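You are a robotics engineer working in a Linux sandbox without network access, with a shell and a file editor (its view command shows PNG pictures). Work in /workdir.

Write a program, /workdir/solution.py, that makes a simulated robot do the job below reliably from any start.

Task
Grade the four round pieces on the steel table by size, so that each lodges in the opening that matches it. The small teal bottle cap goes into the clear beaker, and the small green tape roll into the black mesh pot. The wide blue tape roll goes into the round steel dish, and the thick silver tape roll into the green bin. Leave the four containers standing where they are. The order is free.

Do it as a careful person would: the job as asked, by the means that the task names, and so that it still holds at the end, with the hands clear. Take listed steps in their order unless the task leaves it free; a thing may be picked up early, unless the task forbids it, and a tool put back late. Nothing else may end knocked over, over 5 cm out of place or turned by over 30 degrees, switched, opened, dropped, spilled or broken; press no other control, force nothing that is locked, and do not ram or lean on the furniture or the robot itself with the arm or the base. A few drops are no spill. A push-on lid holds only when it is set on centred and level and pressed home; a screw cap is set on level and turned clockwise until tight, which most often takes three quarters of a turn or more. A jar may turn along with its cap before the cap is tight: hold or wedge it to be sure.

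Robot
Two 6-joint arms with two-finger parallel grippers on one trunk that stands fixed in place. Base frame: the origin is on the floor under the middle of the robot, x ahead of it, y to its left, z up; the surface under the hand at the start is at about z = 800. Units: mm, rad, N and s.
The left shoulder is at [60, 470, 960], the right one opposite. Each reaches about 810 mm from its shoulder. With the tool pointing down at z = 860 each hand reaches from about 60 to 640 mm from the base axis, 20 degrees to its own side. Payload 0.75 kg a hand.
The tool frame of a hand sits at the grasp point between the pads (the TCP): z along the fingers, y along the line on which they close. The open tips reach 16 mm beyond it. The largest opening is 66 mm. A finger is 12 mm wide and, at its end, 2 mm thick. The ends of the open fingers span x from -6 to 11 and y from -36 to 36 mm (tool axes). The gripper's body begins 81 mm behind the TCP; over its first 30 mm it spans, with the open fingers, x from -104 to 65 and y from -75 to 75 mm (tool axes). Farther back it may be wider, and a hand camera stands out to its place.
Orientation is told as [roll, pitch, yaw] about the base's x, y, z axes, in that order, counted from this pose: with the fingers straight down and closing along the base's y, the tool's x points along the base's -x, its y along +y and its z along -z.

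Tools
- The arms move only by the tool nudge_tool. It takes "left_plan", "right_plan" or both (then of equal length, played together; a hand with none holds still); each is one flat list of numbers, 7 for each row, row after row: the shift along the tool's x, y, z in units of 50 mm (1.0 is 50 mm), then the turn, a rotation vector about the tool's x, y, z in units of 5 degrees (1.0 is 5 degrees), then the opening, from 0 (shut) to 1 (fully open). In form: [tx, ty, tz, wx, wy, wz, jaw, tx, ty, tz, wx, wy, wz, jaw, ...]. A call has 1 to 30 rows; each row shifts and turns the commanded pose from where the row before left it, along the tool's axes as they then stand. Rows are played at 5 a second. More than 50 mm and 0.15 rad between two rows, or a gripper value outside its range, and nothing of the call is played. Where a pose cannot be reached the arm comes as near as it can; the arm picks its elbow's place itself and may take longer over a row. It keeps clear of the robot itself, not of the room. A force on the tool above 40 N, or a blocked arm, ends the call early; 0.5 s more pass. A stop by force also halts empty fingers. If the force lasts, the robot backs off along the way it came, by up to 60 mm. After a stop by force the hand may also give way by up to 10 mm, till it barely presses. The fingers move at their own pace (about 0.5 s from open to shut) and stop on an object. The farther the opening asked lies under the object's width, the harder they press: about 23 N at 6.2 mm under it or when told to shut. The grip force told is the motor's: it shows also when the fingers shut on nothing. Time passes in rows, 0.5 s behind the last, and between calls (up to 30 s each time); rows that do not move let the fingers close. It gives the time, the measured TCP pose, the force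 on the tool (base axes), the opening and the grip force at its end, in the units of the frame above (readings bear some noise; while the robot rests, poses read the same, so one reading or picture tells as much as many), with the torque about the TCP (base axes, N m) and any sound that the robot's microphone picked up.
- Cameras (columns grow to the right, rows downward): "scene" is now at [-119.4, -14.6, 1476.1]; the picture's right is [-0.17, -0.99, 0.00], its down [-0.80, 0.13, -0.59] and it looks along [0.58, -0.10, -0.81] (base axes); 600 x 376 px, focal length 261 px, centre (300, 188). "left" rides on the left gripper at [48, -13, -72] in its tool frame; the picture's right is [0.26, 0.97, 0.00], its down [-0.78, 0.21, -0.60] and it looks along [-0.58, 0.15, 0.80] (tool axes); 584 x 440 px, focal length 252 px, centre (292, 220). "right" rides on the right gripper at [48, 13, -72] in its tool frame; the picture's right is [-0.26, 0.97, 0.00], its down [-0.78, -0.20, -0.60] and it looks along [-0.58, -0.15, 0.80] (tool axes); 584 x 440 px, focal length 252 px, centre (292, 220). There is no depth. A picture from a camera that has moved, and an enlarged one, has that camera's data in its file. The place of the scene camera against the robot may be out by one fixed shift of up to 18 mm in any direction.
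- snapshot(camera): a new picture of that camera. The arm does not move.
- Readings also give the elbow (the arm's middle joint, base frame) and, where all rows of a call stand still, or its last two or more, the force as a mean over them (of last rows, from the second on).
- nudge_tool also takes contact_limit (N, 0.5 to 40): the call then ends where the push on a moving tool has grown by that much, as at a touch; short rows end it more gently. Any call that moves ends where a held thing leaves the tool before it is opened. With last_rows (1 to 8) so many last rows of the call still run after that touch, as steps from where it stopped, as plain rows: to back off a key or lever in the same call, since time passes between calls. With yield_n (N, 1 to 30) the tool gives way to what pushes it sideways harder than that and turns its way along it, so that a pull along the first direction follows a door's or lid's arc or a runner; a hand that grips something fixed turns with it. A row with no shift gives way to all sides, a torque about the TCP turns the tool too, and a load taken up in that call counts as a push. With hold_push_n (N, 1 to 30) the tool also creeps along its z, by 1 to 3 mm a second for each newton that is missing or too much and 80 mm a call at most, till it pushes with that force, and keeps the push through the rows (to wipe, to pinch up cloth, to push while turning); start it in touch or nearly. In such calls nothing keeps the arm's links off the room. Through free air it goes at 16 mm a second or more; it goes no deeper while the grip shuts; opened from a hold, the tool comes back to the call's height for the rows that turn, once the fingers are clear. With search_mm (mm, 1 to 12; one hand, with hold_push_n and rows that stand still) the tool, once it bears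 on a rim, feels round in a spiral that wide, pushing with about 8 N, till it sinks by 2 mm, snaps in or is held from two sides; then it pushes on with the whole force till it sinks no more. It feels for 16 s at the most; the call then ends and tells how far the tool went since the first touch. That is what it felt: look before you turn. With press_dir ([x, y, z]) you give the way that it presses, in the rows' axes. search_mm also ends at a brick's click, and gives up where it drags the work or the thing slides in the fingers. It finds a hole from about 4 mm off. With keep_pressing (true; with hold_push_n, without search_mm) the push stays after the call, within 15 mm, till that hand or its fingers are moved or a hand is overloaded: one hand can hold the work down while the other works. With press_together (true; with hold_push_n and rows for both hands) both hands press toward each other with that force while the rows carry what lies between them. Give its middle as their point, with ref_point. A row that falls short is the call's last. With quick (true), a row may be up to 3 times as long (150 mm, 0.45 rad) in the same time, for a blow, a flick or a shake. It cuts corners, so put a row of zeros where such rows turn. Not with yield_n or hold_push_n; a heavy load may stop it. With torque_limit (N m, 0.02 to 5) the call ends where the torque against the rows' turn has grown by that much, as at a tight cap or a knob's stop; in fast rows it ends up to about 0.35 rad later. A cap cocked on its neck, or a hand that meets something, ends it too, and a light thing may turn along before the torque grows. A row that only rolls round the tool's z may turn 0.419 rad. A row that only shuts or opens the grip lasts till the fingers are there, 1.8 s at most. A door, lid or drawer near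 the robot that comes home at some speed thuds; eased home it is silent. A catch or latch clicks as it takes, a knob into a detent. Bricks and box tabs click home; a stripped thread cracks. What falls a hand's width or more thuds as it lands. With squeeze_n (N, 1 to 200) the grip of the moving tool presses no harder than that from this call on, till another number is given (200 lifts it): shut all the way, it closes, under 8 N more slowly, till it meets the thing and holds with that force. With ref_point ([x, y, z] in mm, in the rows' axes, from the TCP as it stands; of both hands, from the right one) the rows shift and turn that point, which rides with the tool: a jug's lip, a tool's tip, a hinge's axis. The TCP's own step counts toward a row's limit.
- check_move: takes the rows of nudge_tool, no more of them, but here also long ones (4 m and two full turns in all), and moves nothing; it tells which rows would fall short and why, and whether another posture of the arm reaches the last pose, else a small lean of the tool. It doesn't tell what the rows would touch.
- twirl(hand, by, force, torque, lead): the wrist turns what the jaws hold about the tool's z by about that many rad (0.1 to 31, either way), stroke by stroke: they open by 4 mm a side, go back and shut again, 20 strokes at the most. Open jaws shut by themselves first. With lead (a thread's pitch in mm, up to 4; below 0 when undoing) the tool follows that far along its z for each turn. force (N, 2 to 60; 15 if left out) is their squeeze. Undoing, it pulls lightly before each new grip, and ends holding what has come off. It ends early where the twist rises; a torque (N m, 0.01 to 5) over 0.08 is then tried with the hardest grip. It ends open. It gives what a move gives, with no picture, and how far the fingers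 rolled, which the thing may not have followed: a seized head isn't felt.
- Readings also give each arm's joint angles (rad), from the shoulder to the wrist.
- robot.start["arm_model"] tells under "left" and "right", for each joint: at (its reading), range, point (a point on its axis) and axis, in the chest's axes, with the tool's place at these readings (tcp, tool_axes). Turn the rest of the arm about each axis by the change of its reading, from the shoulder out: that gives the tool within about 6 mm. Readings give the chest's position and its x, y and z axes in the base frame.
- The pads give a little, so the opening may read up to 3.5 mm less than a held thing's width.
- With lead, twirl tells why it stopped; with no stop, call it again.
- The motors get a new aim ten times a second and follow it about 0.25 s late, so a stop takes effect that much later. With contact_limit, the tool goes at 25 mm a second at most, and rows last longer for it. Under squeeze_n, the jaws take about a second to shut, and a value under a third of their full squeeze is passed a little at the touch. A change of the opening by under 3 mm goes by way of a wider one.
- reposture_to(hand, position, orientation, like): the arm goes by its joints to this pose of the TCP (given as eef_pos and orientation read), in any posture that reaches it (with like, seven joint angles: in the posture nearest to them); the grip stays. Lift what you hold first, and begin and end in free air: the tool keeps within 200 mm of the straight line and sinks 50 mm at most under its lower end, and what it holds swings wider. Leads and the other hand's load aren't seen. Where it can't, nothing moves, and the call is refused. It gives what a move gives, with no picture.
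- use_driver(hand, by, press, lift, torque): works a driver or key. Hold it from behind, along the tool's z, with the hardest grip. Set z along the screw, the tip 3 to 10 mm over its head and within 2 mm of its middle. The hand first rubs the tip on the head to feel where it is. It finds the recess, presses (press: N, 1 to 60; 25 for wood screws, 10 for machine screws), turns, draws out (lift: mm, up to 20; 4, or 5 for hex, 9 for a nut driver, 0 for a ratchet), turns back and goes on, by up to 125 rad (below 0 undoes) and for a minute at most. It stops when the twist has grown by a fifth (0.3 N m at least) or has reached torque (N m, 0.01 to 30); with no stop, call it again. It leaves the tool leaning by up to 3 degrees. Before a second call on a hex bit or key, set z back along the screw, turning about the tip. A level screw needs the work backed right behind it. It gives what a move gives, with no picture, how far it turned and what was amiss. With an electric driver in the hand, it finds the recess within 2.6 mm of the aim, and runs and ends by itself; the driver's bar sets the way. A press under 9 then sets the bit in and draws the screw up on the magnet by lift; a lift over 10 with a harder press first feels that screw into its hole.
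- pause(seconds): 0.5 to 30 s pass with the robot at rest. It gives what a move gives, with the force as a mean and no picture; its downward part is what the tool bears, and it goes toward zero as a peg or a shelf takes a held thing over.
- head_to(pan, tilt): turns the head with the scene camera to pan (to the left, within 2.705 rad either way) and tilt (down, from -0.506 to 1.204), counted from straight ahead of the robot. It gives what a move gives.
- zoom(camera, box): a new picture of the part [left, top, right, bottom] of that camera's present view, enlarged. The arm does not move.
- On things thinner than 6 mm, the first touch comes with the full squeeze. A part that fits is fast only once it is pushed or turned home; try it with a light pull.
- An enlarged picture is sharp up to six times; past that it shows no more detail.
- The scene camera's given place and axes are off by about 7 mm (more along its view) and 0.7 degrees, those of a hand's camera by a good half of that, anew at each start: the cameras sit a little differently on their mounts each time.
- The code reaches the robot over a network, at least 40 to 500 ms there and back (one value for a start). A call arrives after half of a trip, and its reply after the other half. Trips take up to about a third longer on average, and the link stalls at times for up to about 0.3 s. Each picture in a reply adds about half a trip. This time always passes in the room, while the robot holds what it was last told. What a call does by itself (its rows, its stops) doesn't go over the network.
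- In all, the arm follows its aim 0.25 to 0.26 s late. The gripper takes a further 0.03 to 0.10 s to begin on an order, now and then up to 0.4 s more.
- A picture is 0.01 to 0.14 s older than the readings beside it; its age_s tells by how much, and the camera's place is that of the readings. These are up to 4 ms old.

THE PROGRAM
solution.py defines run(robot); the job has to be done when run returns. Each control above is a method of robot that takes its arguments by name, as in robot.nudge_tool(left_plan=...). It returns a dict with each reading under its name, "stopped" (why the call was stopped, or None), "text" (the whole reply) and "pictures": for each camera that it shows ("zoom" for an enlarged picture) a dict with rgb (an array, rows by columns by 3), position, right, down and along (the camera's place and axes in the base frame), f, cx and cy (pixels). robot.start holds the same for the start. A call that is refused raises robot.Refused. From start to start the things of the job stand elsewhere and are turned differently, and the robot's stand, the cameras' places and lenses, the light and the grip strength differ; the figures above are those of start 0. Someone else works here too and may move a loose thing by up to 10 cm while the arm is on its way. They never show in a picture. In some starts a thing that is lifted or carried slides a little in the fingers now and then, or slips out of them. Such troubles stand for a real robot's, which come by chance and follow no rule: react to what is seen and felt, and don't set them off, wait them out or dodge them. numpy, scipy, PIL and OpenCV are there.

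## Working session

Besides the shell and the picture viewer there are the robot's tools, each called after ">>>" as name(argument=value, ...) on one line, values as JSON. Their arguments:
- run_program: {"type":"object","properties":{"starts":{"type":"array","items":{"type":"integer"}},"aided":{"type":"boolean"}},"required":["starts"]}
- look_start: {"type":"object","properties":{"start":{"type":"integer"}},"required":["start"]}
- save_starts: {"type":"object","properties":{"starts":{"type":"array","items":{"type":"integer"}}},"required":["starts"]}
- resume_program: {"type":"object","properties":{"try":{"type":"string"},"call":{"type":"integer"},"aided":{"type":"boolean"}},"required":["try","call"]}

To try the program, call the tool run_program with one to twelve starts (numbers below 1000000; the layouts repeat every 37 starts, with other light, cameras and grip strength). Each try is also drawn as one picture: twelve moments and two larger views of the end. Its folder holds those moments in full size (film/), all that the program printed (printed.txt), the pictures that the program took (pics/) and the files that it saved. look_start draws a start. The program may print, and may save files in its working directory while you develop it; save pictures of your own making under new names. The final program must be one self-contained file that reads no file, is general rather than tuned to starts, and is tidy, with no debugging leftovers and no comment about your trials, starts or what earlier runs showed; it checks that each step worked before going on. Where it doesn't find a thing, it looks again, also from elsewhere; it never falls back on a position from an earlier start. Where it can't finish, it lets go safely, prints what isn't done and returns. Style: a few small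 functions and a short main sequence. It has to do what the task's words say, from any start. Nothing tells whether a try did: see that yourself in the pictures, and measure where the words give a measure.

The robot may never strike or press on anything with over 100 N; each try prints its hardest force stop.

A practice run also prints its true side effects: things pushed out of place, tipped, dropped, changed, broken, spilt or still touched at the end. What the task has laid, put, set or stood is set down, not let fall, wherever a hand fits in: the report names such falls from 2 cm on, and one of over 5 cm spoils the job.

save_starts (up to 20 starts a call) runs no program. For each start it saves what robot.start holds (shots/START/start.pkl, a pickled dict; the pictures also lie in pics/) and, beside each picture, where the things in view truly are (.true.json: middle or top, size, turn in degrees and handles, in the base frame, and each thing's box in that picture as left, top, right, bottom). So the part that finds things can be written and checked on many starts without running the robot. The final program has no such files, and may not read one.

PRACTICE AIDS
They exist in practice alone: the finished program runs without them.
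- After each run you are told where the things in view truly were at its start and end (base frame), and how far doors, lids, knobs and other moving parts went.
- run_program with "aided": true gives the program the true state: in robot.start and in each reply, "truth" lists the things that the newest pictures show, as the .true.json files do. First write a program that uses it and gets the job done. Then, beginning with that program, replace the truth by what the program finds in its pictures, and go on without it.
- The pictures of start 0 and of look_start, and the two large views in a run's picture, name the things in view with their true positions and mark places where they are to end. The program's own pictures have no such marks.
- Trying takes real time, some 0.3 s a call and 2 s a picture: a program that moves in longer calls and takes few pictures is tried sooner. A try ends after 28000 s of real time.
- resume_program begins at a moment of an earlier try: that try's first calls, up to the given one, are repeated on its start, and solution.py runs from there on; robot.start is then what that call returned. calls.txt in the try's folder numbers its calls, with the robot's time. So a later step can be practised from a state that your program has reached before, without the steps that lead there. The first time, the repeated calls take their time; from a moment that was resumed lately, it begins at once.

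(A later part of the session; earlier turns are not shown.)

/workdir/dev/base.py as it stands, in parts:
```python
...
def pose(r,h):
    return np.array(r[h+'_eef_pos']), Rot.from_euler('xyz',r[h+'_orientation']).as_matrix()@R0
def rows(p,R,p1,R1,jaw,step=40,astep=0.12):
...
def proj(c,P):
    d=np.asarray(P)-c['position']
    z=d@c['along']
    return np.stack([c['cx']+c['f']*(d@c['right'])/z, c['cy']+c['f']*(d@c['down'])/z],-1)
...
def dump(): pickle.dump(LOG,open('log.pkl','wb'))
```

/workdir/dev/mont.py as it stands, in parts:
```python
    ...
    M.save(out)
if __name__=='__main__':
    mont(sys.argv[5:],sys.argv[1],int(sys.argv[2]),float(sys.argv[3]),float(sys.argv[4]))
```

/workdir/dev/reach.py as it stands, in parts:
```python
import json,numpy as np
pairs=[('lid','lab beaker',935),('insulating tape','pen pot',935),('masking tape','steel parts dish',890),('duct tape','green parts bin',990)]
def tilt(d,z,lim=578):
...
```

View /workdir/pics/m.png

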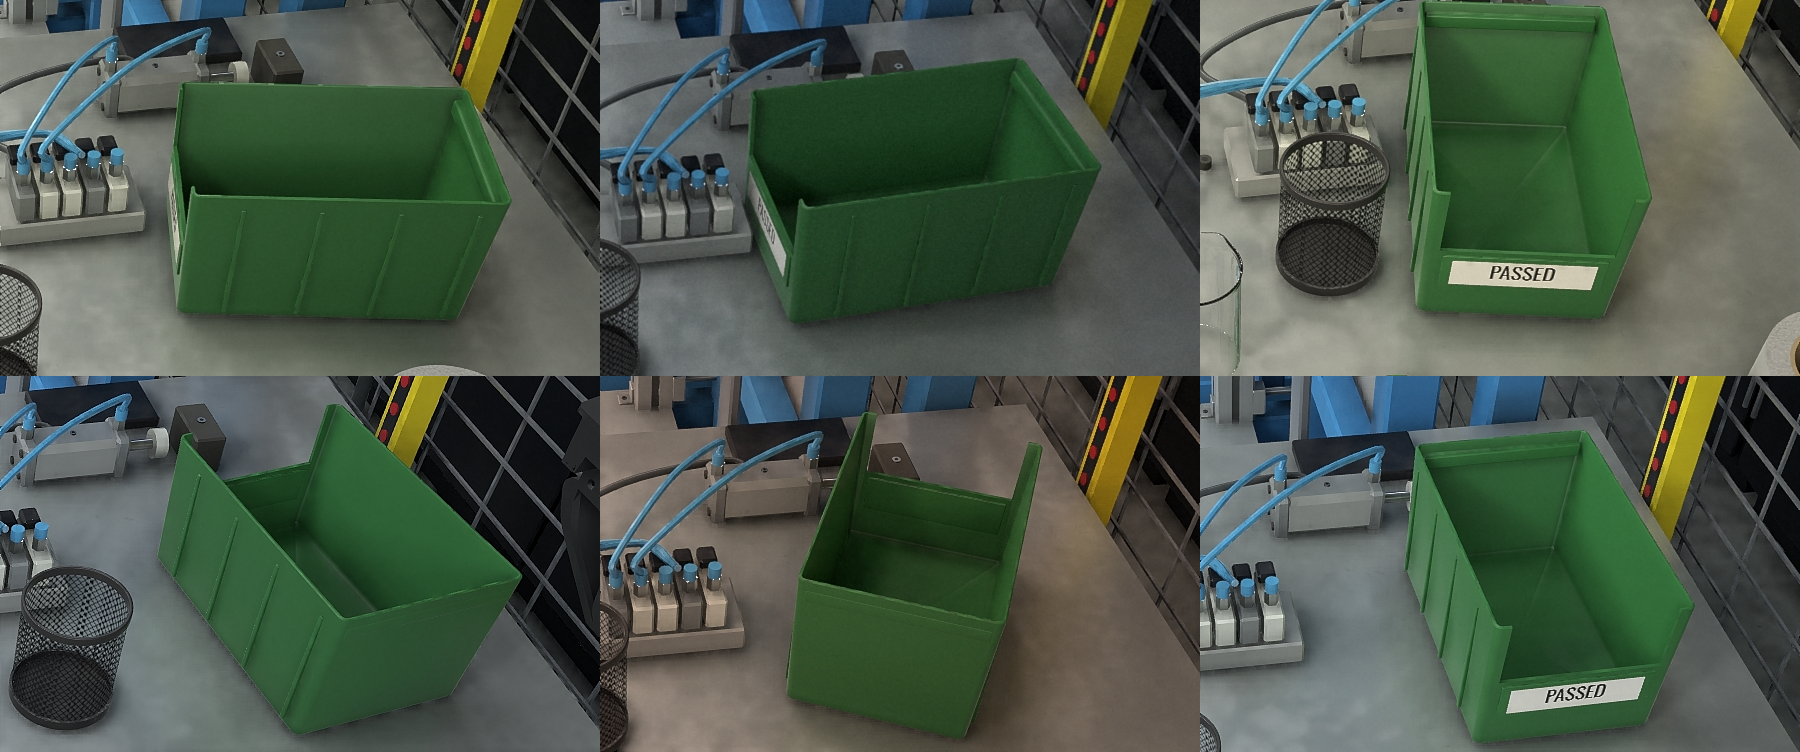

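View /workdir/pics/m2.png

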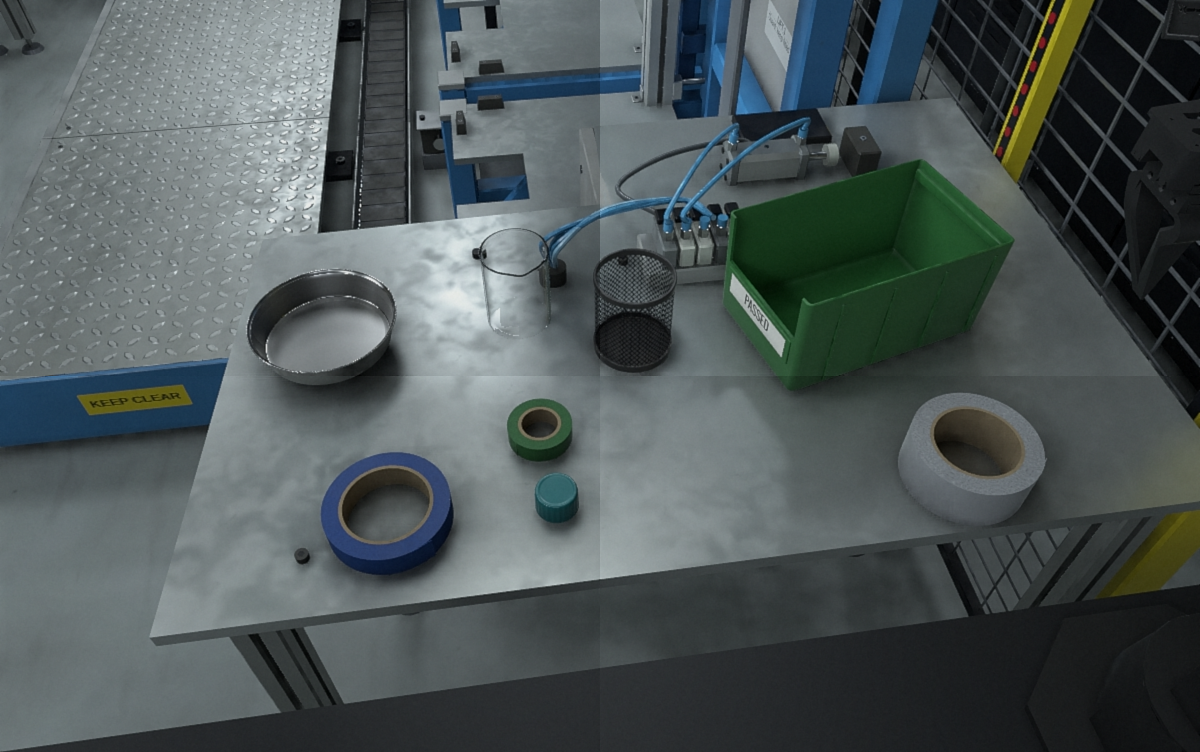

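```bash
cd /workdir; cat > dev/fit.py <<'EOF'
import pickle,numpy as np,cv2,sys
from scipy.ndimage import map_coordinates,gaussian_filter
from scipy.optimize import least_squares
from scipy.spatial.transform import Rotation as Rot
sys.path.insert(0,'/workdir/dev')
from base import proj,pose
def mosaic(t):
    c=dict(t[0]);c['rgb']=np.vstack([np.hstack([t[0]['rgb'],t[2]['rgb']]),np.hstack([t[1]['rgb'],t[3]['rgb']])]);return c
def corr(c,x):
    R=Rot.from_rotvec(np.radians(x[3:6])).as_matrix();d=dict(c)
    d['position']=c['position']+x[:3]
    for k in('right','down','along'):d[k]=R@c[k]
    return d
def logim(rgb):
    L=np.log(rgb.astype('float32')+10);ch=L-L.mean(-1,keepdims=True)
    return L-np.median(ch.reshape(-1,3),0)
def samp(im,uv):
    return np.stack([map_coordinates(im[...,k],[uv[...,1]-.5,uv[...,0]-.5],order=1,mode='nearest') for k in range(im.shape[-1])],-1)
def centre(t):
    c=np.array(t['centre'][:2])
    if t['name']=='lab beaker':
        a=np.radians(t['yaw']);c=c+2*np.array([np.cos(a),np.sin(a)])
    return c
# name,r,z,kind,arc
RINGS=[['masking tape',56,825,'chroma','far'],['masking tape',56,800,'chroma','near'],['masking tape',40,825,'chroma','all'],
['insulating tape',31,819,'chroma','far'],['insulating tape',31,800,'chroma','near'],['insulating tape',18,819,'chroma','all'],
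['duct tape',40,848,'chroma','all'],['lid',19.5,824,'chroma','far'],['lid',20,800,'chroma','near'],
['lab beaker',34.5,894,'dark','all'],['pen pot',39,896,'dark','all'],['steel parts dish',73,842,'edge','far']]
TH=np.radians(np.arange(0,360,5));U=np.stack([np.cos(TH),np.sin(TH)],1)
def ringpts(c,xy,r,z,arc):
    P=np.c_[xy+r*U,np.full(len(U),z)];f=((c['position']-P)[:,:2]*U).sum(1)
    return P,(np.ones(len(U),bool) if arc=='all' else f>15 if arc=='near' else f<-15)
def edges(c,L,xy,r,z,kind,arc,W,mask=None):
    P,ok=ringpts(c,xy,r,z,arc);uv=proj(c,P);t=np.roll(uv,-1,0)-np.roll(uv,1,0);n=np.stack([t[:,1],-t[:,0]],1);n/=np.linalg.norm(n,axis=1)[:,None]
    s=np.arange(-W,W+.01,.25);Q=uv[:,None]+s[None,:,None]*n[:,None]
    if kind=='chroma':
        C=L-L.mean(-1,keepdims=True);resp=np.linalg.norm(samp(C,Q+n[:,None])-samp(C,Q-n[:,None]),axis=-1);th=.1
    else:
        G=L.mean(-1,keepdims=True);w=max(2,2.5*c['f']/np.linalg.norm(P[0]-c['position']))
        if kind=='dark':resp=(np.minimum(samp(G,Q+w*n[:,None]),samp(G,Q-w*n[:,None]))-(samp(G,Q)+samp(G,Q+.3*w*n[:,None])+samp(G,Q-.3*w*n[:,None]))/3)[...,0];th=.1
        else:resp=abs(samp(G,Q+n[:,None])-samp(G,Q-n[:,None]))[...,0];th=.1
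    k=resp.argmax(1);h,w=L.shape[:2]
    ok&=(resp.max(1)>th)&(k>0)&(k<len(s)-1)&(uv[:,0]>4)&(uv[:,0]<w-4)&(uv[:,1]>4)&(uv[:,1]<h-4)&((P-c['position'])@c['along']>20)
    if mask is not None: ok&=~mask[np.clip(uv[:,1].astype(int),0,h-1),np.clip(uv[:,0].astype(int),0,w-1)]
    return np.where(ok)[0],Q[np.arange(len(k)),k][ok],n[ok]
def calib(c,truth,x0,Ws=(8,5,3,2),mask=None,rings=RINGS,prior=(30,30,30,5,5,5)):
    T={t['name']:centre(t) for t in truth};L=gaussian_filter(logim(c['rgb']),(.7,.7,0));x=np.array(x0,float)
    for W in Ws:
        cc=corr(c,x);obs=[(g,)+edges(cc,L,T[g[0]],*g[1:],W,mask) for g in rings if g[0] in T]
        def res(x,split=False):
            cc=corr(c,x);o=[((proj(cc,ringpts(cc,T[g[0]],g[1],g[2],'all')[0][i])-q)*n).sum(1) for g,i,q,n in obs]
            return o if split else np.concatenate(o+[x/np.array(prior)*.5])
        x=least_squares(res,x,loss='cauchy',f_scale=W/4).x
    return x,obs,res(x,True),T
def rough(c,truth):
    L=logim(c['rgb']);T={t['name']:t for t in truth};b=cv2.GaussianBlur(np.clip(L[...,2]-L[...,0]-.4,0,.2),(0,0),1)[...,None];best=(-1,)
    P=np.c_[centre(T['masking tape'])+48*U,np.full(72,822)];P2=np.c_[centre(T['lid'])+12*U,np.full(72,818)]
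    for dx in range(-40,41,2):
        for dy in range(-40,41,2):
            s=samp(b,proj(c,np.r_[P,P2]-[dx,dy,0])).mean()
            if s>best[0]:best=(s,dx,dy)
    return [best[1],best[2],0,0,0,0]
if __name__=='__main__':
    out={};dr={}
    for s in (0,1,2,3,5,6,7,10,14,16,17,19):
        G=pickle.load(open(f'/workdir/runs/005_start{s}/log.pkl','rb'));c=mosaic([e['cam'] for e in G if e['tag']=='tile']);tr=G[0]['truth']
        x,obs,r,T=calib(c,tr,rough(c,tr),Ws=(10,8,5,3,2));out[s]=(c,tr,x)
        print(s,np.round(x,1),'rms',np.round(np.sqrt(np.mean(np.concatenate(r)**2)),2))
        for k,(o,rr) in enumerate(zip(obs,r)):dr.setdefault(str(o[0]),[]).append((np.median(rr) if len(rr) else np.nan,len(rr)))
    for k,v in dr.items():print(k,np.round(np.nanmean(v,0),2),np.round(np.nanstd(v,0),2))
    pickle.dump(out,open('/workdir/dev/scenes.pkl','wb'))
EOF
python3 dev/fit.py
```

```text
0 [ 1.3 10.5  6.3  0.5  0.2  0. ] rms 0.88
1 [12.5 15.1  8.5  0.3 -0.  -0.2] rms 0.97
2 [-2.1 25.2  8.9 -0.9  0.1 -0.6] rms 0.99
3 [-8.9  0.4  0.9  0.5  1.1  0.5] rms 0.89
5 [-21.1  17.8   2.5  -0.2  -0.6  -0.5] rms 1.03
6 [ 5.1 10.4  8.   0.4  0.2 -0. ] rms 0.86
7 [18.7  1.9  2.6 -0.3  0.7  0.7] rms 1.02
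10 [14.5  9.7 13.1  0.3  0.3  0.8] rms 0.9
14 [20.1  0.6 11.6  0.3 -0.3  0.5] rms 1.02
16 [-24.4  13.3   2.   -1.2  -1.1  -0.3] rms 1.02
17 [-9.6 -6.5 12.5  0.4 -0.2  0. ] rms 0.89
19 [ 5.  -1.3 -0.2 -0.6 -0.7  0.2] rms 0.98
['masking tape', 56, 825, 'chroma', 'far'] [-0.26 37.92] [0.23 0.28]
['masking tape', 56, 800, 'chroma', 'near'] [-0.63 32.42] [0.34 1.04]
['masking tape', 40, 825, 'chroma', 'all'] [ 1.25 67.5 ] [0.11 6.55]
['insulating tape', 31, 819, 'chroma', 'far'] [-0.3  36.67] [0.22 0.62]
['insulating tape', 31, 800, 'chroma', 'near'] [-0.4  30.67] [0.21 1.03]
['insulating tape', 18, 819, 'chroma', 'all'] [-0.12 16.25] [0.39 4.62]
['duct tape', 40, 848, 'chroma', 'all'] [ 0.51 68.42] [0.32 3.4 ]
['lid', 19.5, 824, 'chroma', 'far'] [-1.45 21.33] [0.29 6.74]
['lid', 20, 800, 'chroma', 'near'] [-0.9  31.08] [0.28 2.29]
['lab beaker', 34.5, 894, 'dark', 'all'] [ 0.17 60.75] [0.14 7.51]
['pen pot', 39, 896, 'dark', 'all'] [-0.31 45.58] [ 0.32 12.78]
['steel parts dish', 73, 842, 'edge', 'far'] [ 0.27 34.5 ] [0.43 2.33]
```

```bash
cd /workdir; cat > dev/prof.py <<'EOF'
from fit import *
S=pickle.load(open('/workdir/dev/scenes.pkl','rb'))
rows=[]
for s in (0,7,19):
    c,tr,x=S[s];cc=corr(c,x);row=[]
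    for t in tr:
        if t['name']=='green parts bin':continue
        z=t['foot_top_z'][1];R=t['size'][0]/2+8;n=260;g=np.linspace(-R,R,n)
        X,Y=np.meshgrid(-g,-g,indexing='ij');xy=centre(t)
        uv=(proj(cc,np.stack([X+xy[0],Y+xy[1],X*0+z],-1))-.5).astype('float32')
        im=cv2.remap(c['rgb'],uv[...,0],uv[...,1],cv2.INTER_CUBIC)
        for r in range(-int(R//10)*10,int(R),10):
            k=int(round((r+R)/2/R*(n-1)));cv2.line(im,(k,n//2-3),(k,n//2+3),(255,0,0));cv2.line(im,(n//2-3,k),(n//2+3,k),(255,0,0))
        row.append(im)
    rows.append(np.hstack(row))
cv2.imwrite('/workdir/pics/m.png',np.vstack(rows)[...,::-1])
for name,z,rs in(('masking tape',825,np.arange(34,60,1)),('insulating tape',819,np.arange(12,35,1)),('duct tape',848,np.arange(34,62,1))):
    acc=[]
    for s,(c,tr,x) in S.items():
        cc=corr(c,x);L=logim(c['rgb']);xy=centre([t for t in tr if t['name']==name][0])
        d=xy-cc['position'][:2];d/=np.linalg.norm(d);side=abs(U@d)<.4
        acc.append([samp(L,proj(cc,np.c_[xy+r*U[side],np.full(side.sum(),z)])).mean(0) for r in rs])
    a=np.mean(acc,0);print(name);print(' '.join(f'{r}:{v[0]-v[2]:.2f}/{v[1]:.2f}' for r,v in zip(rs,a)))
EOF
cd dev; python3 prof.py
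```

```text
masking tape
34:0.26/4.22 35:0.28/4.24 36:0.33/4.22 37:0.44/4.22 38:0.35/4.71 39:0.27/5.02 40:0.17/5.01 41:-0.12/4.80 42:-0.50/4.54 43:-0.66/4.55 44:-0.69/4.56 45:-0.69/4.56 46:-0.69/4.56 47:-0.69/4.56 48:-0.69/4.56 49:-0.69/4.56 50:-0.69/4.56 51:-0.69/4.56 52:-0.69/4.57 53:-0.69/4.56 54:-0.67/4.55 55:-0.57/4.55 56:-0.35/4.70 57:-0.14/4.86 58:-0.03/4.99 59:-0.01/5.02
insulating tape
12:0.29/4.00 13:0.31/4.01 14:0.33/4.02 15:0.37/4.01 16:0.48/3.98 17:0.50/4.30 18:0.31/4.91 19:0.28/5.03 20:0.24/4.95 21:0.15/4.76 22:0.04/4.73 23:-0.03/4.75 24:-0.04/4.76 25:-0.04/4.76 26:-0.04/4.76 27:-0.04/4.76 28:-0.04/4.75 29:-0.04/4.75 30:-0.02/4.74 31:-0.01/4.77 32:-0.00/4.89 33:0.00/4.91 34:0.00/4.91
duct tape
34:0.38/4.43 35:0.38/4.44 36:0.39/4.43 37:0.42/4.45 38:0.39/4.67 39:0.30/4.93 40:0.25/4.95 41:0.14/4.99 42:0.05/5.04 43:0.01/5.05 44:-0.00/5.05 45:-0.00/5.05 46:-0.00/5.05 47:-0.00/5.05 48:-0.00/5.05 49:-0.00/5.05 50:-0.00/5.05 51:-0.00/5.05 52:-0.00/5.05 53:-0.00/5.06 54:-0.00/5.05 55:-0.00/5.05 56:-0.00/5.06 57:0.01/4.97 58:0.02/4.76 59:0.03/4.62 60:0.03/4.58 61:0.03/4.57
```

View /workdir/pics/m.png

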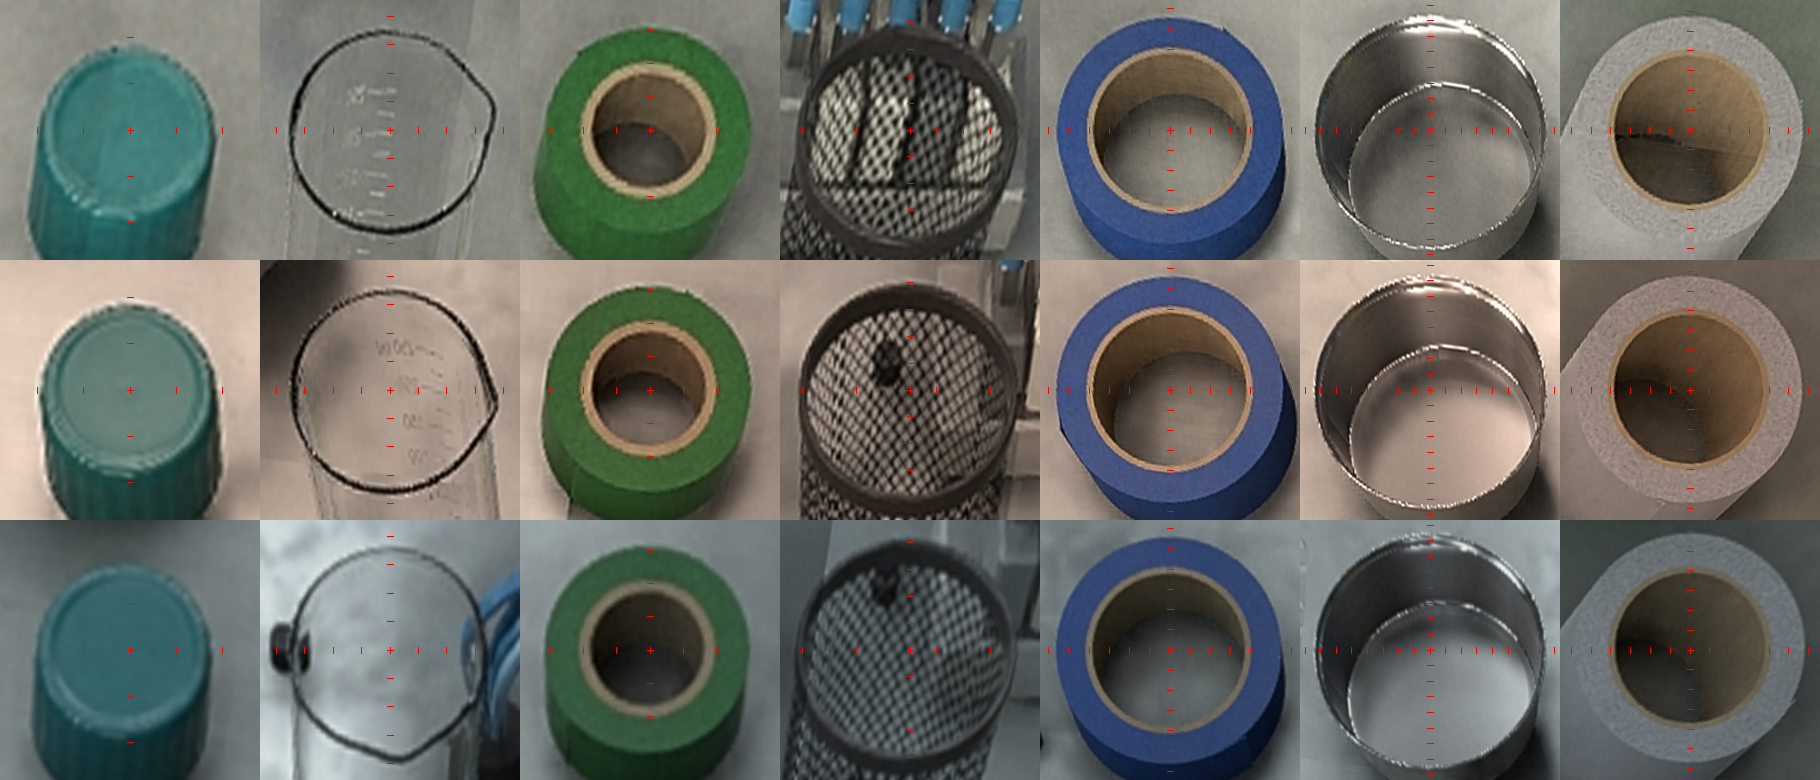

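```bash
cd /workdir; cat > dev/handerr.py <<'EOF'
from fit import *
import fit
RG=[['masking tape',56,825,'chroma','far'],['masking tape',56,800,'chroma','near'],['masking tape',41.2,825,'chroma','all'],
['insulating tape',31,819,'chroma','far'],['insulating tape',31,800,'chroma','near'],['insulating tape',21,819,'chroma','all'],
['duct tape',41,848,'chroma','all'],['duct tape',57.5,848,'edge','far'],['lid',18.8,823.5,'chroma','far'],['lid',19.6,800,'chroma','near'],
['lab beaker',34.6,894,'dark','all'],['pen pot',40,896,'edge','far'],['pen pot',39,800,'edge','near'],['steel parts dish',73,842,'edge','far']]
out=[]
for s in map(int,sys.argv[1:]):
    G=pickle.load(open(f'/workdir/runs/005_start{s}/log.pkl','rb'))
    H=[e for e in G if e['tag'] not in('scene','tile','binzoom')]
    prev={}
    for e in H:
        c=e['cam'];h='left' if np.linalg.norm(c['position']-e['r']['left_eef_pos'])<120 else 'right'
        mx=np.max([x['cam']['rgb'].mean(-1) for x in H if np.linalg.norm(x['cam']['position']-x['r'][h+'_eef_pos'])<120],0)
        mask=cv2.dilate(cv2.morphologyEx((mx<115).astype('uint8'),cv2.MORPH_OPEN,np.ones((7,7))),np.ones((11,11)))>0
        T={t['name']:centre(t) for t in e['truth']}
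        L=gaussian_filter(logim(c['rgb']),(1,1,0));C=L-L.mean(-1,keepdims=True)
        gm=lambda A:np.sqrt(sum(g**2 for k in range(A.shape[-1]) for g in np.gradient(A[...,k])))
        E={'chroma':np.tanh(gm(C)/.05),'edge':np.tanh(gm(L[...,1:2])/.1)*.4};E['dark']=E['edge']*2
        for k in E:E[k][mask]=0;E[k]=gaussian_filter(E[k],2)-gaussian_filter(E[k],8);E[k][[0,-1]]=0;E[k][:,[0,-1]]=0
        cands=[]
        PS=[(g[3],P[ok]) for g in RG if g[0] in T for P,ok in [ringpts(c,T[g[0]],g[1],g[2],g[4])]]
        PS={k:np.vstack([P for kk,P in PS if kk==k]+[np.zeros((0,3))]) for k in E}
        rng=np.random.default_rng(0);X=rng.normal(size=(1500,6))*[4,4,4,2.5,2.5,2]
        def sc(x):
            cc=corr(c,x);t=0
            for k,P in PS.items():
                uv=proj(cc,P).astype(int);t+=E[k][np.clip(uv[:,1],0,439),np.clip(uv[:,0],0,583)].sum()
            return t
        for it in range(4):
            v=np.array([sc(x) for x in X]);B=X[np.argsort(-v)[:15]];X=np.repeat(B,20,0)+rng.normal(size=(300,6))*np.array([3,3,3,1,1,1])*.7**it
        x,obs,r,_=calib(c,e['truth'],B[0],Ws=(6,4,3,2),mask=mask,rings=RG,prior=(6,6,6,5,5,5))
        p,R=pose(e['r'],h);Rc=Rot.from_rotvec(np.radians(x[3:])).as_matrix()
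        tcp=c['position']+x[:3]+Rc@(p-c['position'])-p
        d=p[:2]-[60,470 if h=='left' else -470];d/=np.linalg.norm(d);A=np.array([[d[0],d[1],0],[-d[1],d[0],0],[0,0,1]])
        n=len(np.concatenate(r));nob=len({o[0][0] for o in obs if len(o[1])>12})
        print(s,h[0],e['tag'][:8].ljust(8),int(p[2]),'tilt',int(np.degrees(np.arccos(-R[2,2]))),'tcp(rad,lat,z)',np.round(A@tcp).astype(int),'rot',np.round(A@x[3:],1),n,nob,'rms %.1f'%np.sqrt(np.mean(np.concatenate(r)**2)))
        out.append((s,h,e,x))
pickle.dump(out,open('/workdir/dev/hands_%s.pkl'%sys.argv[1],'wb'))
EOF
cd dev; (python3 handerr.py 0 1 2 > a.txt &  python3 handerr.py 7 10 14 > b.txt; wait); cat a.txt b.txt
```

```text
0 r lid      990 tilt 14 tcp(rad,lat,z) [10  0 -8] rot [-2.9 -1.4  3. ] 224 5 rms 0.7
0 r lid      906 tilt 15 tcp(rad,lat,z) [12  1 -7] rot [-2.8 -0.3  3.2] 175 4 rms 0.6
0 r lab beak 989 tilt 14 tcp(rad,lat,z) [ 9  1 -6] rot [-3.2 -1.2  2.1] 148 3 rms 0.8
0 r lab beak 936 tilt 13 tcp(rad,lat,z) [11  1 -7] rot [-2.7 -0.3  2.3] 145 4 rms 0.8
0 r insulati 980 tilt 17 tcp(rad,lat,z) [12  0 -5] rot [-3.  -0.5  3. ] 307 6 rms 0.7
0 r insulati 906 tilt 19 tcp(rad,lat,z) [12  1 -4] rot [-2.9 -0.2  3.4] 228 4 rms 0.8
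0 r pen pot  989 tilt 18 tcp(rad,lat,z) [ 11  -1 -10] rot [-2.7 -1.3  1.8] 43 1 rms 0.4
0 r pen pot  940 tilt 18 tcp(rad,lat,z) [13  0 -9] rot [-2.9 -0.4  2. ] 45 1 rms 0.3
0 l masking  987 tilt 13 tcp(rad,lat,z) [ 4 -5  0] rot [ 2.6 -0.8 -1.8] 251 5 rms 0.5
0 l masking  904 tilt 14 tcp(rad,lat,z) [ 4 -6  1] rot [ 2.3 -0.6 -2.6] 232 4 rms 0.6
0 l steel pa 992 tilt 13 tcp(rad,lat,z) [11  1 -2] rot [ 0.7  2.  -1.2] 54 2 rms 0.4
0 l steel pa 884 tilt 12 tcp(rad,lat,z) [ 0 -5 -1] rot [ 2.3 -2.3 -3.2] 33 1 rms 0.6
0 r duct tap 990 tilt 18 tcp(rad,lat,z) [12 -1 -4] rot [-2.8 -0.4  3. ] 307 4 rms 0.6
0 r duct tap 927 tilt 19 tcp(rad,lat,z) [12  0 -4] rot [-2.7 -0.4  3.4] 292 4 rms 0.6
0 r green pa 1030 tilt 19 tcp(rad,lat,z) [0 0 0] rot [-0.  0.  0.] 0 0 rms nan
0 r green pa 991 tilt 17 tcp(rad,lat,z) [0 0 0] rot [-0.  0.  0.] 0 0 rms nan
1 l lid      991 tilt 41 tcp(rad,lat,z) [-7 -4 -7] rot [ 1.1  0.7 -0.1] 338 4 rms 0.8
1 l lid      909 tilt 42 tcp(rad,lat,z) [-6 -1  3] rot [-0.2  3.6  0.2] 190 3 rms 0.7
1 l lab beak 991 tilt 41 tcp(rad,lat,z) [-5 -6 -1] rot [1.6 2.9 0.9] 54 2 rms 0.6
1 l lab beak 948 tilt 42 tcp(rad,lat,z) [-3 -3 -3] rot [ 0.3  4.  -0.1] 58 1 rms 0.6
1 r insulati 991 tilt 9 tcp(rad,lat,z) [-1 -2 -4] rot [ 2.1  1.  -3.8] 189 4 rms 0.6
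1 r insulati 908 tilt 10 tcp(rad,lat,z) [ 4 -7 -2] rot [4.7 3.9 3.8] 154 2 rms 0.8
1 r pen pot  991 tilt 9 tcp(rad,lat,z) [ 4 -7 -2] rot [ 2.5  2.7 -2.5] 162 3 rms 0.8
1 r pen pot  932 tilt 8 tcp(rad,lat,z) [-4 -2 -4] rot [ 1.9  0.3 -3.9] 131 3 rms 0.7
1 l masking  993 tilt 18 tcp(rad,lat,z) [-4 -2  1] rot [ 0.4  2.  -0.4] 259 5 rms 0.7
1 l masking  908 tilt 19 tcp(rad,lat,z) [-4 -3 -1] rot [ 0.9  1.7 -0.3] 195 3 rms 0.8
1 l steel pa 989 tilt 18 tcp(rad,lat,z) [ -9 -15   1] rot [ 3.4 -0.6  1.8] 61 2 rms 0.9
1 l steel pa 883 tilt 17 tcp(rad,lat,z) [-6 -5  2] rot [ 0.2 -0.3 -1.5] 41 1 rms 0.7
1 r duct tap 996 tilt 10 tcp(rad,lat,z) [ 1  0 -3] rot [ 2.1  0.8 -3.8] 281 3 rms 0.4
1 r duct tap 925 tilt 10 tcp(rad,lat,z) [ 1 -1 -3] rot [ 1.9  0.7 -4.3] 209 2 rms 0.3
1 r green pa 1027 tilt 9 tcp(rad,lat,z) [0 0 0] rot [-0.  0.  0.] 0 0 rms nan
1 r green pa 984 tilt 8 tcp(rad,lat,z) [0 0 0] rot [-0.  0.  0.] 0 0 rms nan
2 l lid      992 tilt 28 tcp(rad,lat,z) [-2 -4 -1] rot [0.7 0.5 1. ] 228 4 rms 0.6
2 l lid      908 tilt 29 tcp(rad,lat,z) [-3 -4  1] rot [-0.6  0.4  0.3] 106 2 rms 0.8
2 l lab beak 991 tilt 28 tcp(rad,lat,z) [4 1 2] rot [-2.4  5.   3.5] 59 2 rms 0.6
2 l lab beak 925 tilt 27 tcp(rad,lat,z) [-1 -6 -1] rot [2.  3.8 2. ] 66 1 rms 0.8
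2 r insulati 992 tilt 17 tcp(rad,lat,z) [-2 -3  0] rot [ 0.8  2.  -1.2] 324 4 rms 0.6
2 r insulati 908 tilt 18 tcp(rad,lat,z) [-5 -2 -1] rot [-0.3  0.4 -0.9] 253 4 rms 0.7
2 r pen pot  991 tilt 17 tcp(rad,lat,z) [-3 -2  0] rot [ 1.3  2.9 -1.8] 71 2 rms 0.9
2 r pen pot  935 tilt 16 tcp(rad,lat,z) [-6 -2 -6] rot [ 0.1 -0.9 -1.4] 63 2 rms 0.6
2 l masking  990 tilt 0 tcp(rad,lat,z) [-2 -2  1] rot [1.8 0.6 1.2] 210 3 rms 0.4
2 l masking  905 tilt 1 tcp(rad,lat,z) [-2 -3  1] rot [1.7 0.5 0.7] 182 3 rms 0.5
2 l steel pa 991 tilt 0 tcp(rad,lat,z) [-3 -3 -2] rot [ 1.6 -0.1  1.6] 67 1 rms 1.0
2 l steel pa 907 tilt 0 tcp(rad,lat,z) [-5 -4 -1] rot [ 2.1 -2.3 -1.2] 43 1 rms 0.6
2 r duct tap 992 tilt 12 tcp(rad,lat,z) [-2 -2 -1] rot [ 0.4  1.5 -1.1] 269 3 rms 0.4
2 r duct tap 925 tilt 12 tcp(rad,lat,z) [-2 -2 -2] rot [ 0.5  1.5 -1.1] 187 2 rms 0.3
2 r green pa 1026 tilt 11 tcp(rad,lat,z) [0 0 0] rot [-0. -0.  0.] 0 0 rms nan
2 r green pa 985 tilt 10 tcp(rad,lat,z) [0 0 0] rot [ 0. -0.  0.] 0 0 rms nan
7 l lid      993 tilt 4 tcp(rad,lat,z) [ 3 10  2] rot [ 2.   1.8 -1.1] 188 4 rms 0.7
7 l lid      910 tilt 5 tcp(rad,lat,z) [3 8 3] rot [ 1.7  1.7 -2.2] 111 3 rms 0.7
7 l lab beak 993 tilt 4 tcp(rad,lat,z) [2 8 2] rot [ 2.1  1.5 -0.9] 223 4 rms 0.9
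7 l lab beak 935 tilt 2 tcp(rad,lat,z) [3 7 2] rot [ 2.1  1.6 -1.2] 129 2 rms 0.7
7 r insulati 992 tilt 24 tcp(rad,lat,z) [ 4 -1  7] rot [ 1.2 -1.2  1.6] 221 5 rms 0.7
7 r insulati 909 tilt 25 tcp(rad,lat,z) [ 5 -1  5] rot [ 1.  -1.3  1.2] 287 6 rms 0.6
7 r pen pot  991 tilt 25 tcp(rad,lat,z) [ 0 -3  4] rot [ 0.7 -2.6  1.9] 79 3 rms 0.7
7 r pen pot  946 tilt 25 tcp(rad,lat,z) [2 2 5] rot [-0.1 -0.1 -0.1] 64 2 rms 0.8
7 l masking  991 tilt 22 tcp(rad,lat,z) [4 6 3] rot [ 2.4  2.2 -2.1] 202 4 rms 0.5
7 l masking  908 tilt 24 tcp(rad,lat,z) [4 3 1] rot [ 2.2  2.  -2.9] 180 4 rms 0.5
7 l steel pa 994 tilt 23 tcp(rad,lat,z) [-16  -2  -8] rot [ 3.9 -2.9 -1.1] 43 1 rms 0.8
7 l steel pa 881 tilt 21 tcp(rad,lat,z) [3 3 0] rot [1.8 0.8 0.3] 32 1 rms 0.6
7 r duct tap 996 tilt 15 tcp(rad,lat,z) [2 0 1] rot [ 0.8 -1.9  1.6] 131 2 rms 0.3
7 r duct tap 926 tilt 15 tcp(rad,lat,z) [ 4 -2  1] rot [ 1.  -1.4 -2.9] 86 1 rms 0.3
7 r green pa 1029 tilt 14 tcp(rad,lat,z) [-1 12 -2] rot [-1.3  1.9 11.9] 5 0 rms 0.9
7 r green pa 989 tilt 13 tcp(rad,lat,z) [ 1 15  0] rot [ 3.  -0.  10.3] 5 0 rms 0.8
10 l lid      989 tilt 43 tcp(rad,lat,z) [-3 11 -4] rot [-3.   1.2  1.5] 207 4 rms 0.8
10 l lid      909 tilt 44 tcp(rad,lat,z) [-5 12 -1] rot [-2.2  1.7  2.6] 197 3 rms 0.5
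10 l lab beak 990 tilt 43 tcp(rad,lat,z) [-5  6 -1] rot [-1.7  1.5  3. ] 38 1 rms 0.4
10 l lab beak 952 tilt 44 tcp(rad,lat,z) [-2 10 -2] rot [-3.5  3.1  6. ] 48 1 rms 0.7
10 r insulati 991 tilt 11 tcp(rad,lat,z) [-11   0  15] rot [ 1.8  1.4 -1.5] 259 5 rms 0.8
10 r insulati 906 tilt 12 tcp(rad,lat,z) [-11   0   5] rot [ 2.2  0.5 -2. ] 279 4 rms 0.7
10 r pen pot  992 tilt 12 tcp(rad,lat,z) [-10   5  14] rot [ 0.2  1.8 -1.9] 198 4 rms 0.8
10 r pen pot  939 tilt 11 tcp(rad,lat,z) [-13   4   5] rot [ 1.2  0.3 -2.1] 176 4 rms 0.9
10 l masking  992 tilt 11 tcp(rad,lat,z) [-5  5 -2] rot [-3.2  0.8  1. ] 443 6 rms 0.6
10 l masking  909 tilt 12 tcp(rad,lat,z) [-5  6 -2] rot [-2.8  1.1  1.8] 250 4 rms 0.7
10 l steel pa 990 tilt 11 tcp(rad,lat,z) [-3  7 -5] rot [-3.6  0.8 -0.6] 67 2 rms 0.7
10 l steel pa 880 tilt 9 tcp(rad,lat,z) [-2  5 -3] rot [-3.1  0.2  3.5] 33 1 rms 0.6
10 r duct tap 995 tilt 14 tcp(rad,lat,z) [-12  -1   5] rot [ 2.5 -0.7 -2.3] 107 1 rms 0.4
10 r duct tap 925 tilt 14 tcp(rad,lat,z) [-11  -1   6] rot [ 2.3 -0.2 -1.9] 105 1 rms 0.4
10 r green pa 1031 tilt 13 tcp(rad,lat,z) [0 0 0] rot [-0.  0.  0.] 0 0 rms nan
10 r green pa 986 tilt 12 tcp(rad,lat,z) [0 0 0] rot [-0.  0.  0.] 0 0 rms nan
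14 r lid      989 tilt 37 tcp(rad,lat,z) [ 0 -3 -2] rot [-0.4  0.1  1.6] 195 3 rms 0.6
14 r lid      908 tilt 38 tcp(rad,lat,z) [ 4 -3  1] rot [-0.5  1.6  1.2] 144 3 rms 0.6
14 r lab beak 989 tilt 37 tcp(rad,lat,z) [-1 -1  2] rot [-1.1  1.1  1.6] 55 2 rms 0.5
14 r lab beak 947 tilt 37 tcp(rad,lat,z) [ 3 -3 -1] rot [-0.2  1.9  0. ] 60 2 rms 0.8
14 r insulati 980 tilt 0 tcp(rad,lat,z) [ 1 -4  1] rot [2.3 1.1 2.4] 296 5 rms 0.7
14 r insulati 908 tilt 0 tcp(rad,lat,z) [ 2 -1  1] rot [1.3 1.8 1.6] 283 6 rms 0.9
14 r pen pot  992 tilt 0 tcp(rad,lat,z) [ 7 -2  1] rot [1.  2.8 2.6] 206 5 rms 0.8
14 r pen pot  952 tilt 0 tcp(rad,lat,z) [ 0  1 -2] rot [0.7 0.8 1.6] 162 3 rms 0.7
14 l masking  992 tilt 4 tcp(rad,lat,z) [-7  8  5] rot [ 2.4  1.4 -2.7] 228 4 rms 0.4
14 l masking  908 tilt 6 tcp(rad,lat,z) [-8  6  5] rot [ 2.3  1.4 -3.5] 206 4 rms 0.6
14 l steel pa 994 tilt 5 tcp(rad,lat,z) [-25  14 -19] rot [-2.   0.8 -0.5] 47 1 rms 0.7
14 l steel pa 879 tilt 3 tcp(rad,lat,z) [ 1  6 14] rot [ 1.7 -1.7  0.5] 40 1 rms 0.8
14 r duct tap 996 tilt 1 tcp(rad,lat,z) [ 2  1 -2] rot [0.7 0.9 1.7] 143 1 rms 0.3
14 r duct tap 928 tilt 0 tcp(rad,lat,z) [ 3  1 -2] rot [1.  1.2 0.2] 127 1 rms 0.3
14 r green pa 1031 tilt 0 tcp(rad,lat,z) [-1  2 -1] rot [-3.8  1.5  9.9] 12 0 rms 1.2
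14 r green pa 1002 tilt 0 tcp(rad,lat,z) [  -9    4 -120] rot [ 5.   7.4 -4.8] 10 0 rms 0.6
numpy/_core/fromnumeric.py:3860: RuntimeWarning: Mean of empty slice.
  return _methods._mean(a, axis=axis, dtype=dtype,
numpy/_core/_methods.py:144: RuntimeWarning: invalid value encountered in scalar divide
  ret = ret.dtype.type(ret / rcount)
numpy/_core/fromnumeric.py:3860: RuntimeWarning: Mean of empty slice.
  return _methods._mean(a, axis=axis, dtype=dtype,
numpy/_core/_methods.py:144: RuntimeWarning: invalid value encountered in scalar divide
  ret = ret.dtype.type(ret / rcount)
```

```bash
cd /workdir; cat > dev/tips0.py <<'EOF'
from fit import *
rows=[]
for h in('left','right'):
    row=[]
    for s in (0,1,2,7,10,14):
        G=pickle.load(open(f'/workdir/runs/005_start{s}/log.pkl','rb'))
        H=[e for e in G if e['tag'] not in('scene','tile','binzoom') and np.linalg.norm(e['cam']['position']-e['r'][h+'_eef_pos'])<120]
        im=np.max([e['cam']['rgb'] for e in H],0);e=H[0];p,R=pose(e['r'],h);c=e['cam']
        if s==0:print(h,R.T@(c['position']-p),[np.round(R.T@c[k],3) for k in('right','down','along')])
        im=cv2.resize((255*(im/255)**.6).astype('uint8')[100:300,160:420],None,fx=1.2,fy=1.2)
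        for x in(-3,8):
            for y in(-33,33):
                u,v=(proj(c,p+R@[x,y,16])-[160,100])*1.2;cv2.circle(im,(int(u),int(v)),2,(255,0,0),-1)
        row.append(im)
    rows.append(np.hstack(row))
cv2.imwrite('/workdir/pics/m.png',np.vstack(rows)[...,::-1])
EOF
cd dev; python3 tips0.py
```

```text
left [ 45.48549019 -13.66922335 -71.72309611] [array([0.252, 0.968, 0.002]), array([-0.775,  0.203, -0.599]), array([-0.58 ,  0.149,  0.801])]
right [ 46.70501243  14.57283249 -70.92315819] [array([-0.255,  0.967,  0.001]), array([-0.773, -0.203, -0.6  ]), array([-0.58 , -0.154,  0.8  ])]
```

View /workdir/pics/m.png

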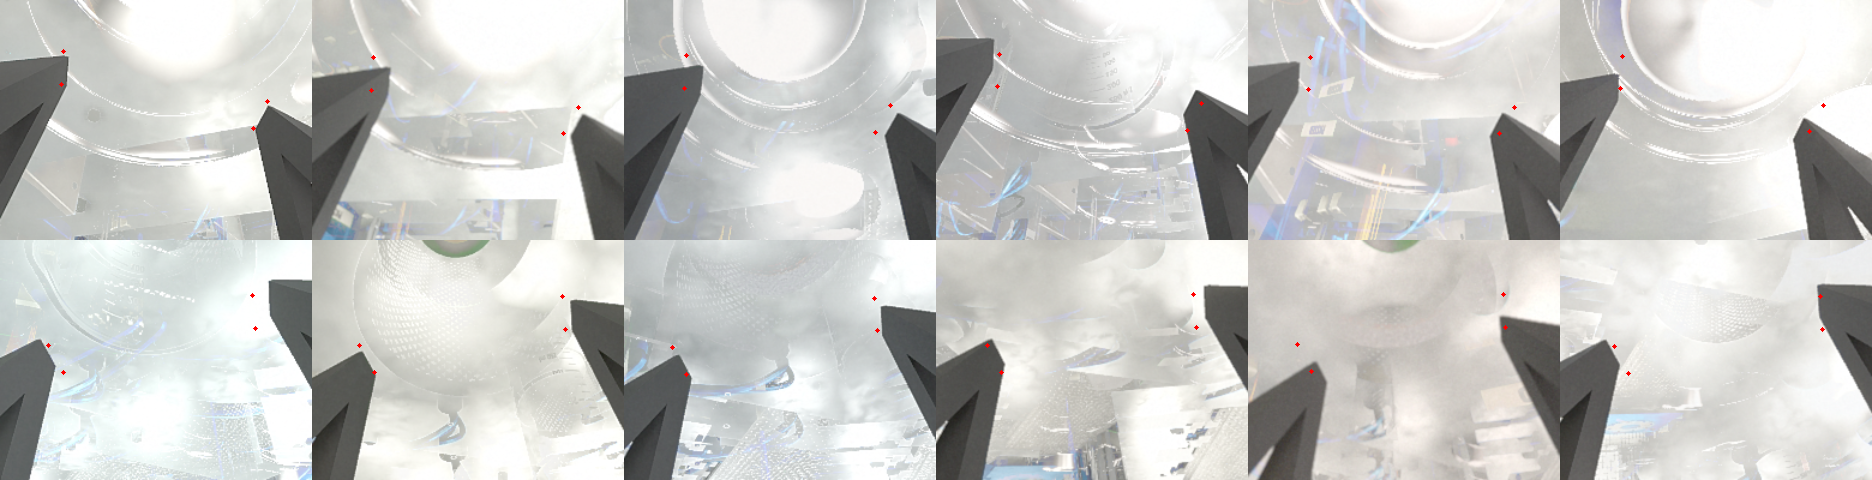

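```bash
cd /workdir; cat > dev/col.py <<'EOF'
from fit import *
S=pickle.load(open('/workdir/dev/scenes.pkl','rb'))
H=pickle.load(open('/workdir/dev/hands_0.pkl','rb'))+pickle.load(open('/workdir/dev/hands_7.pkl','rb'))
views=[('scene',corr(c,x),tr) for c,tr,x in S.values()]+[('hand',corr(e['cam'],x),e['truth']) for s,h,e,x in H if e['tag'] in('lid','insulating tape','masking tape','duct tape')]
acc={}
for kind,c,tr in views:
    L=logim(c['rgb']);T={t['name']:centre(t) for t in tr}
    for lab,n,r,z in(('captop','lid',10,824),('green','insulating tape',26,819),('blue','masking tape',48,825),('silver','duct tape',49,848),('core','duct tape',34,848),('coreg','insulating tape',19.3,819),('bin','green parts bin',30,870),('table','lid',50,800)):
        if n not in T:continue
        uv=proj(c,np.c_[T[n]+r*U,np.full(72,z)])
        if kind=='hand' and not((uv[:,1]<170).all() and (uv>0).all() and (uv[:,0]<584).all()):continue
        v=np.median(samp(L,uv),0);acc.setdefault((lab,kind),[]).append([v[0]-v[1],v[2]-v[1]])
for k,v in sorted(acc.items()):
    v=np.array(v);print(k,len(v),'rg',np.round([v[:,0].min(),v[:,0].mean(),v[:,0].max()],2),'bg',np.round([v[:,1].min(),v[:,1].mean(),v[:,1].max()],2))
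# bin dims from green silhouette
def binedges(p):
    wt,lf,lb,wb,bf,bb,zl=p;E=[]
    t=np.linspace(.1,.9,12)[:,None]
    def seg(a,b,n,when):E.append((np.array(a)*(1-t)+np.array(b)*t,np.array(n),when))
    for s in(-1,1):
        seg([s*wt,-lf,925],[s*wt,lb,925],[s,0,0],-1);seg([s*wb,-bf,800],[s*wb,bb,800],[s,0,0],1)
    seg([-wt,lb,925],[wt,lb,925],[0,1,0],-1);seg([-wb,bb,800],[wb,bb,800],[0,1,0],1);seg([-wb,-bf,800],[wb,-bf,800],[0,-1,0],1)
    seg([-60,-lf+4,zl],[60,-lf+4,zl],[0,-1,0],-1)
    return E
p=np.array([75,117,117,70,110,110,865.])
for W in(10,6,3):
    obs=[]
    for c,tr,x in S.values():
        c=corr(c,x);L=gaussian_filter(logim(c['rgb']),(.7,.7,0));g=np.minimum(L[...,1]-L[...,0],L[...,1]-L[...,2])[...,None];b=[t for t in tr if t['name']=='green parts bin'][0]
        R=Rot.from_euler('z',b['yaw'],degrees=True).as_matrix();o=np.r_[b['centre'][:2],0]
        for k,(P,n,when) in enumerate(binedges(p)):
            P=P@R.T+o;n=R@n
            if when*(c['position']-P[6])@n<60:continue
            uv=proj(c,P);t=uv[-1]-uv[0];m=np.array([t[1],-t[0]])/np.linalg.norm(t);s=np.arange(-W,W,.25);Q=uv[:,None]+s[None,:,None]*m
            r=abs(samp(g,Q+m)-samp(g,Q-m))[...,0];ok=r.max(1)>.15
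            obs.append((c,R,o,k,Q[np.arange(12),r.argmax(1)],m,ok))
    f=lambda p:np.concatenate([((proj(c,binedges(p)[k][0]@R.T+o)-q)@m)[ok] for c,R,o,k,q,m,ok in obs])
    p=least_squares(f,p,loss='cauchy').x
print('bin',np.round(p,1),np.std(f(p)))
# finger outline
data=[]
for s in (0,1,2,3,5,6,7,10,14,16,17,19):
    G=pickle.load(open(f'/workdir/runs/005_start{s}/log.pkl','rb'));st=pickle.load(open(f'/workdir/shots/{s}/start.pkl','rb'))
    for h in('left','right'):
        Hh=[e for e in G if e['tag'] not in('scene','tile','binzoom') and np.linalg.norm(e['cam']['position']-e['r'][h+'_eef_pos'])<120]
        im=np.max([e['cam']['rgb'].mean(-1) for e in Hh],0);p0,R=pose(st,h);c=dict(st['pictures'][h])
        c['position']=R.T@(c['position']-p0)
        for k in('right','down','along'):c[k]=R.T@c[k]
        data.append((c,gaussian_filter(im,.7)[...,None]))
print(np.round(data[0][0]['position'],1),np.round(data[2][0]['position'],1),np.round(data[1][0]['position'],1))
def fe(q):
    xh,xl,sx,sy,ix,yo=q;E=[];d=np.linspace(2,40,14)
    for s in(-1,1):
        E.append(np.c_[xh+sx*d,s*(33+yo+sy*d),16-d]);E.append(np.c_[xl-ix*d,s*(33+.085*d),16-d]);E.append(np.c_[np.linspace(xl+1.5,xh-1.5,5),np.full(5,s*33),np.full(5,16)])
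    return E
q=np.array([7,-3,.3,.43,.39,1.5]);X=np.zeros((len(data),3))
for W in(20,14,10,6,4,3):
    obs=[]
    for i,(c,im) in enumerate(data):
        for k,P in enumerate(fe(q)):
            uv=proj(c,P+X[i]);t=uv[-1]-uv[0];m=np.array([t[1],-t[0]])/np.linalg.norm(t);s=np.arange(-W,W,.25);Q=uv[:,None]+s[None,:,None]*m
            r=abs(samp(im,Q+m)-samp(im,Q-m))[...,0];obs.append((i,k,Q[np.arange(len(P)),r.argmax(1)],m,r.max(1)>35))
    def f(v):
        E=fe(v[:6]);X=v[6:].reshape(-1,3)
        return np.concatenate([((proj(data[i][0],E[k]+X[i])-qq)@m)[ok] for i,k,qq,m,ok in obs]+[X.mean(0)*30,[(v[3]-.43)*300,(v[5]-1.5)*10]])
    v=least_squares(f,np.r_[q,X.ravel()],loss='soft_l1').x;q=v[:6];X=v[6:].reshape(-1,3)
print('finger',np.round(q,3),np.std(f(v)));print(np.round(X,1).T,X.std(0))
pickle.dump(X,open('/workdir/dev/mounts.pkl','wb'))
EOF
cd dev; python3 col.py
```

```text
('bin', 'scene') 12 rg [-0.68 -0.59 -0.48] bg [-0.61 -0.54 -0.44]
('blue', 'hand') 4 rg [-0.31 -0.25 -0.17] bg [0.38 0.45 0.5 ]
('blue', 'scene') 12 rg [-0.3  -0.24 -0.19] bg [0.42 0.45 0.5 ]
('captop', 'hand') 18 rg [-1.03 -0.61  0.  ] bg [-0.    0.03  0.04]
('captop', 'scene') 12 rg [-0.67 -0.49 -0.3 ] bg [0.03 0.03 0.04]
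('core', 'hand') 9 rg [0.03 0.1  0.16] bg [-0.21 -0.14 -0.08]
('core', 'scene') 12 rg [0.07 0.15 0.17] bg [-0.24 -0.17 -0.12]
('coreg', 'hand') 19 rg [0.01 0.09 0.13] bg [-0.25 -0.19  0.01]
('coreg', 'scene') 12 rg [0.06 0.08 0.09] bg [-0.2  -0.19 -0.18]
('green', 'hand') 16 rg [-0.62 -0.47 -0.3 ] bg [-0.58 -0.44 -0.27]
('green', 'scene') 12 rg [-0.57 -0.45 -0.37] bg [-0.51 -0.41 -0.34]
('silver', 'hand') 3 rg [0.02 0.03 0.04] bg [-0.13 -0.03  0.04]
('silver', 'scene') 12 rg [0.01 0.02 0.02] bg [0.01 0.02 0.02]
('table', 'hand') 7 rg [0.   0.01 0.01] bg [-0.02 -0.    0.01]
('table', 'scene') 12 rg [-0.01  0.    0.02] bg [-0.01  0.    0.01]
bin [ 73.9 124.4 115.8  69.1 112.4 112.5 863.5] 1.2255377218542651
[ 48.4 -13.7 -72.6] [ 49.  -13.7 -72.7] [ 49.3  14.3 -71.9]
finger [ 8.943 -0.828  0.203  0.432  0.334  1.565] 0.524778150350637
[[ 0.   7.7 -2.3  0.6 -2.4 -1.3 -0.7  2.2  3.3 -1.4  2.8 -5.   4.2  2.9
  -1.7 -9.1 -7.8  2.7  5.1  0.   1.2  2.6  4.3 -7.7]
 [ 1.9  2.8  4.9  1.2  5.1  0.5 -0.6 -4.3 -2.9 -3.  -0.8  0.4 -1.9  4.1
  -2.6  0.9 -0.8  0.3  0.4 -1.9  4.  -2.1 -4.3 -1.8]
 [ 0.4 -8.   1.5 -3.   1.1 -1.3 -0.9  5.8 -4.5  6.7  0.3  1.6  3.1 -2.2
  -1.4  6.2  5.1 -2.1 -8.1  1.3  1.5 -2.3 -9.2  5.4]] [4.15860106 2.69950074 4.35034708]
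```

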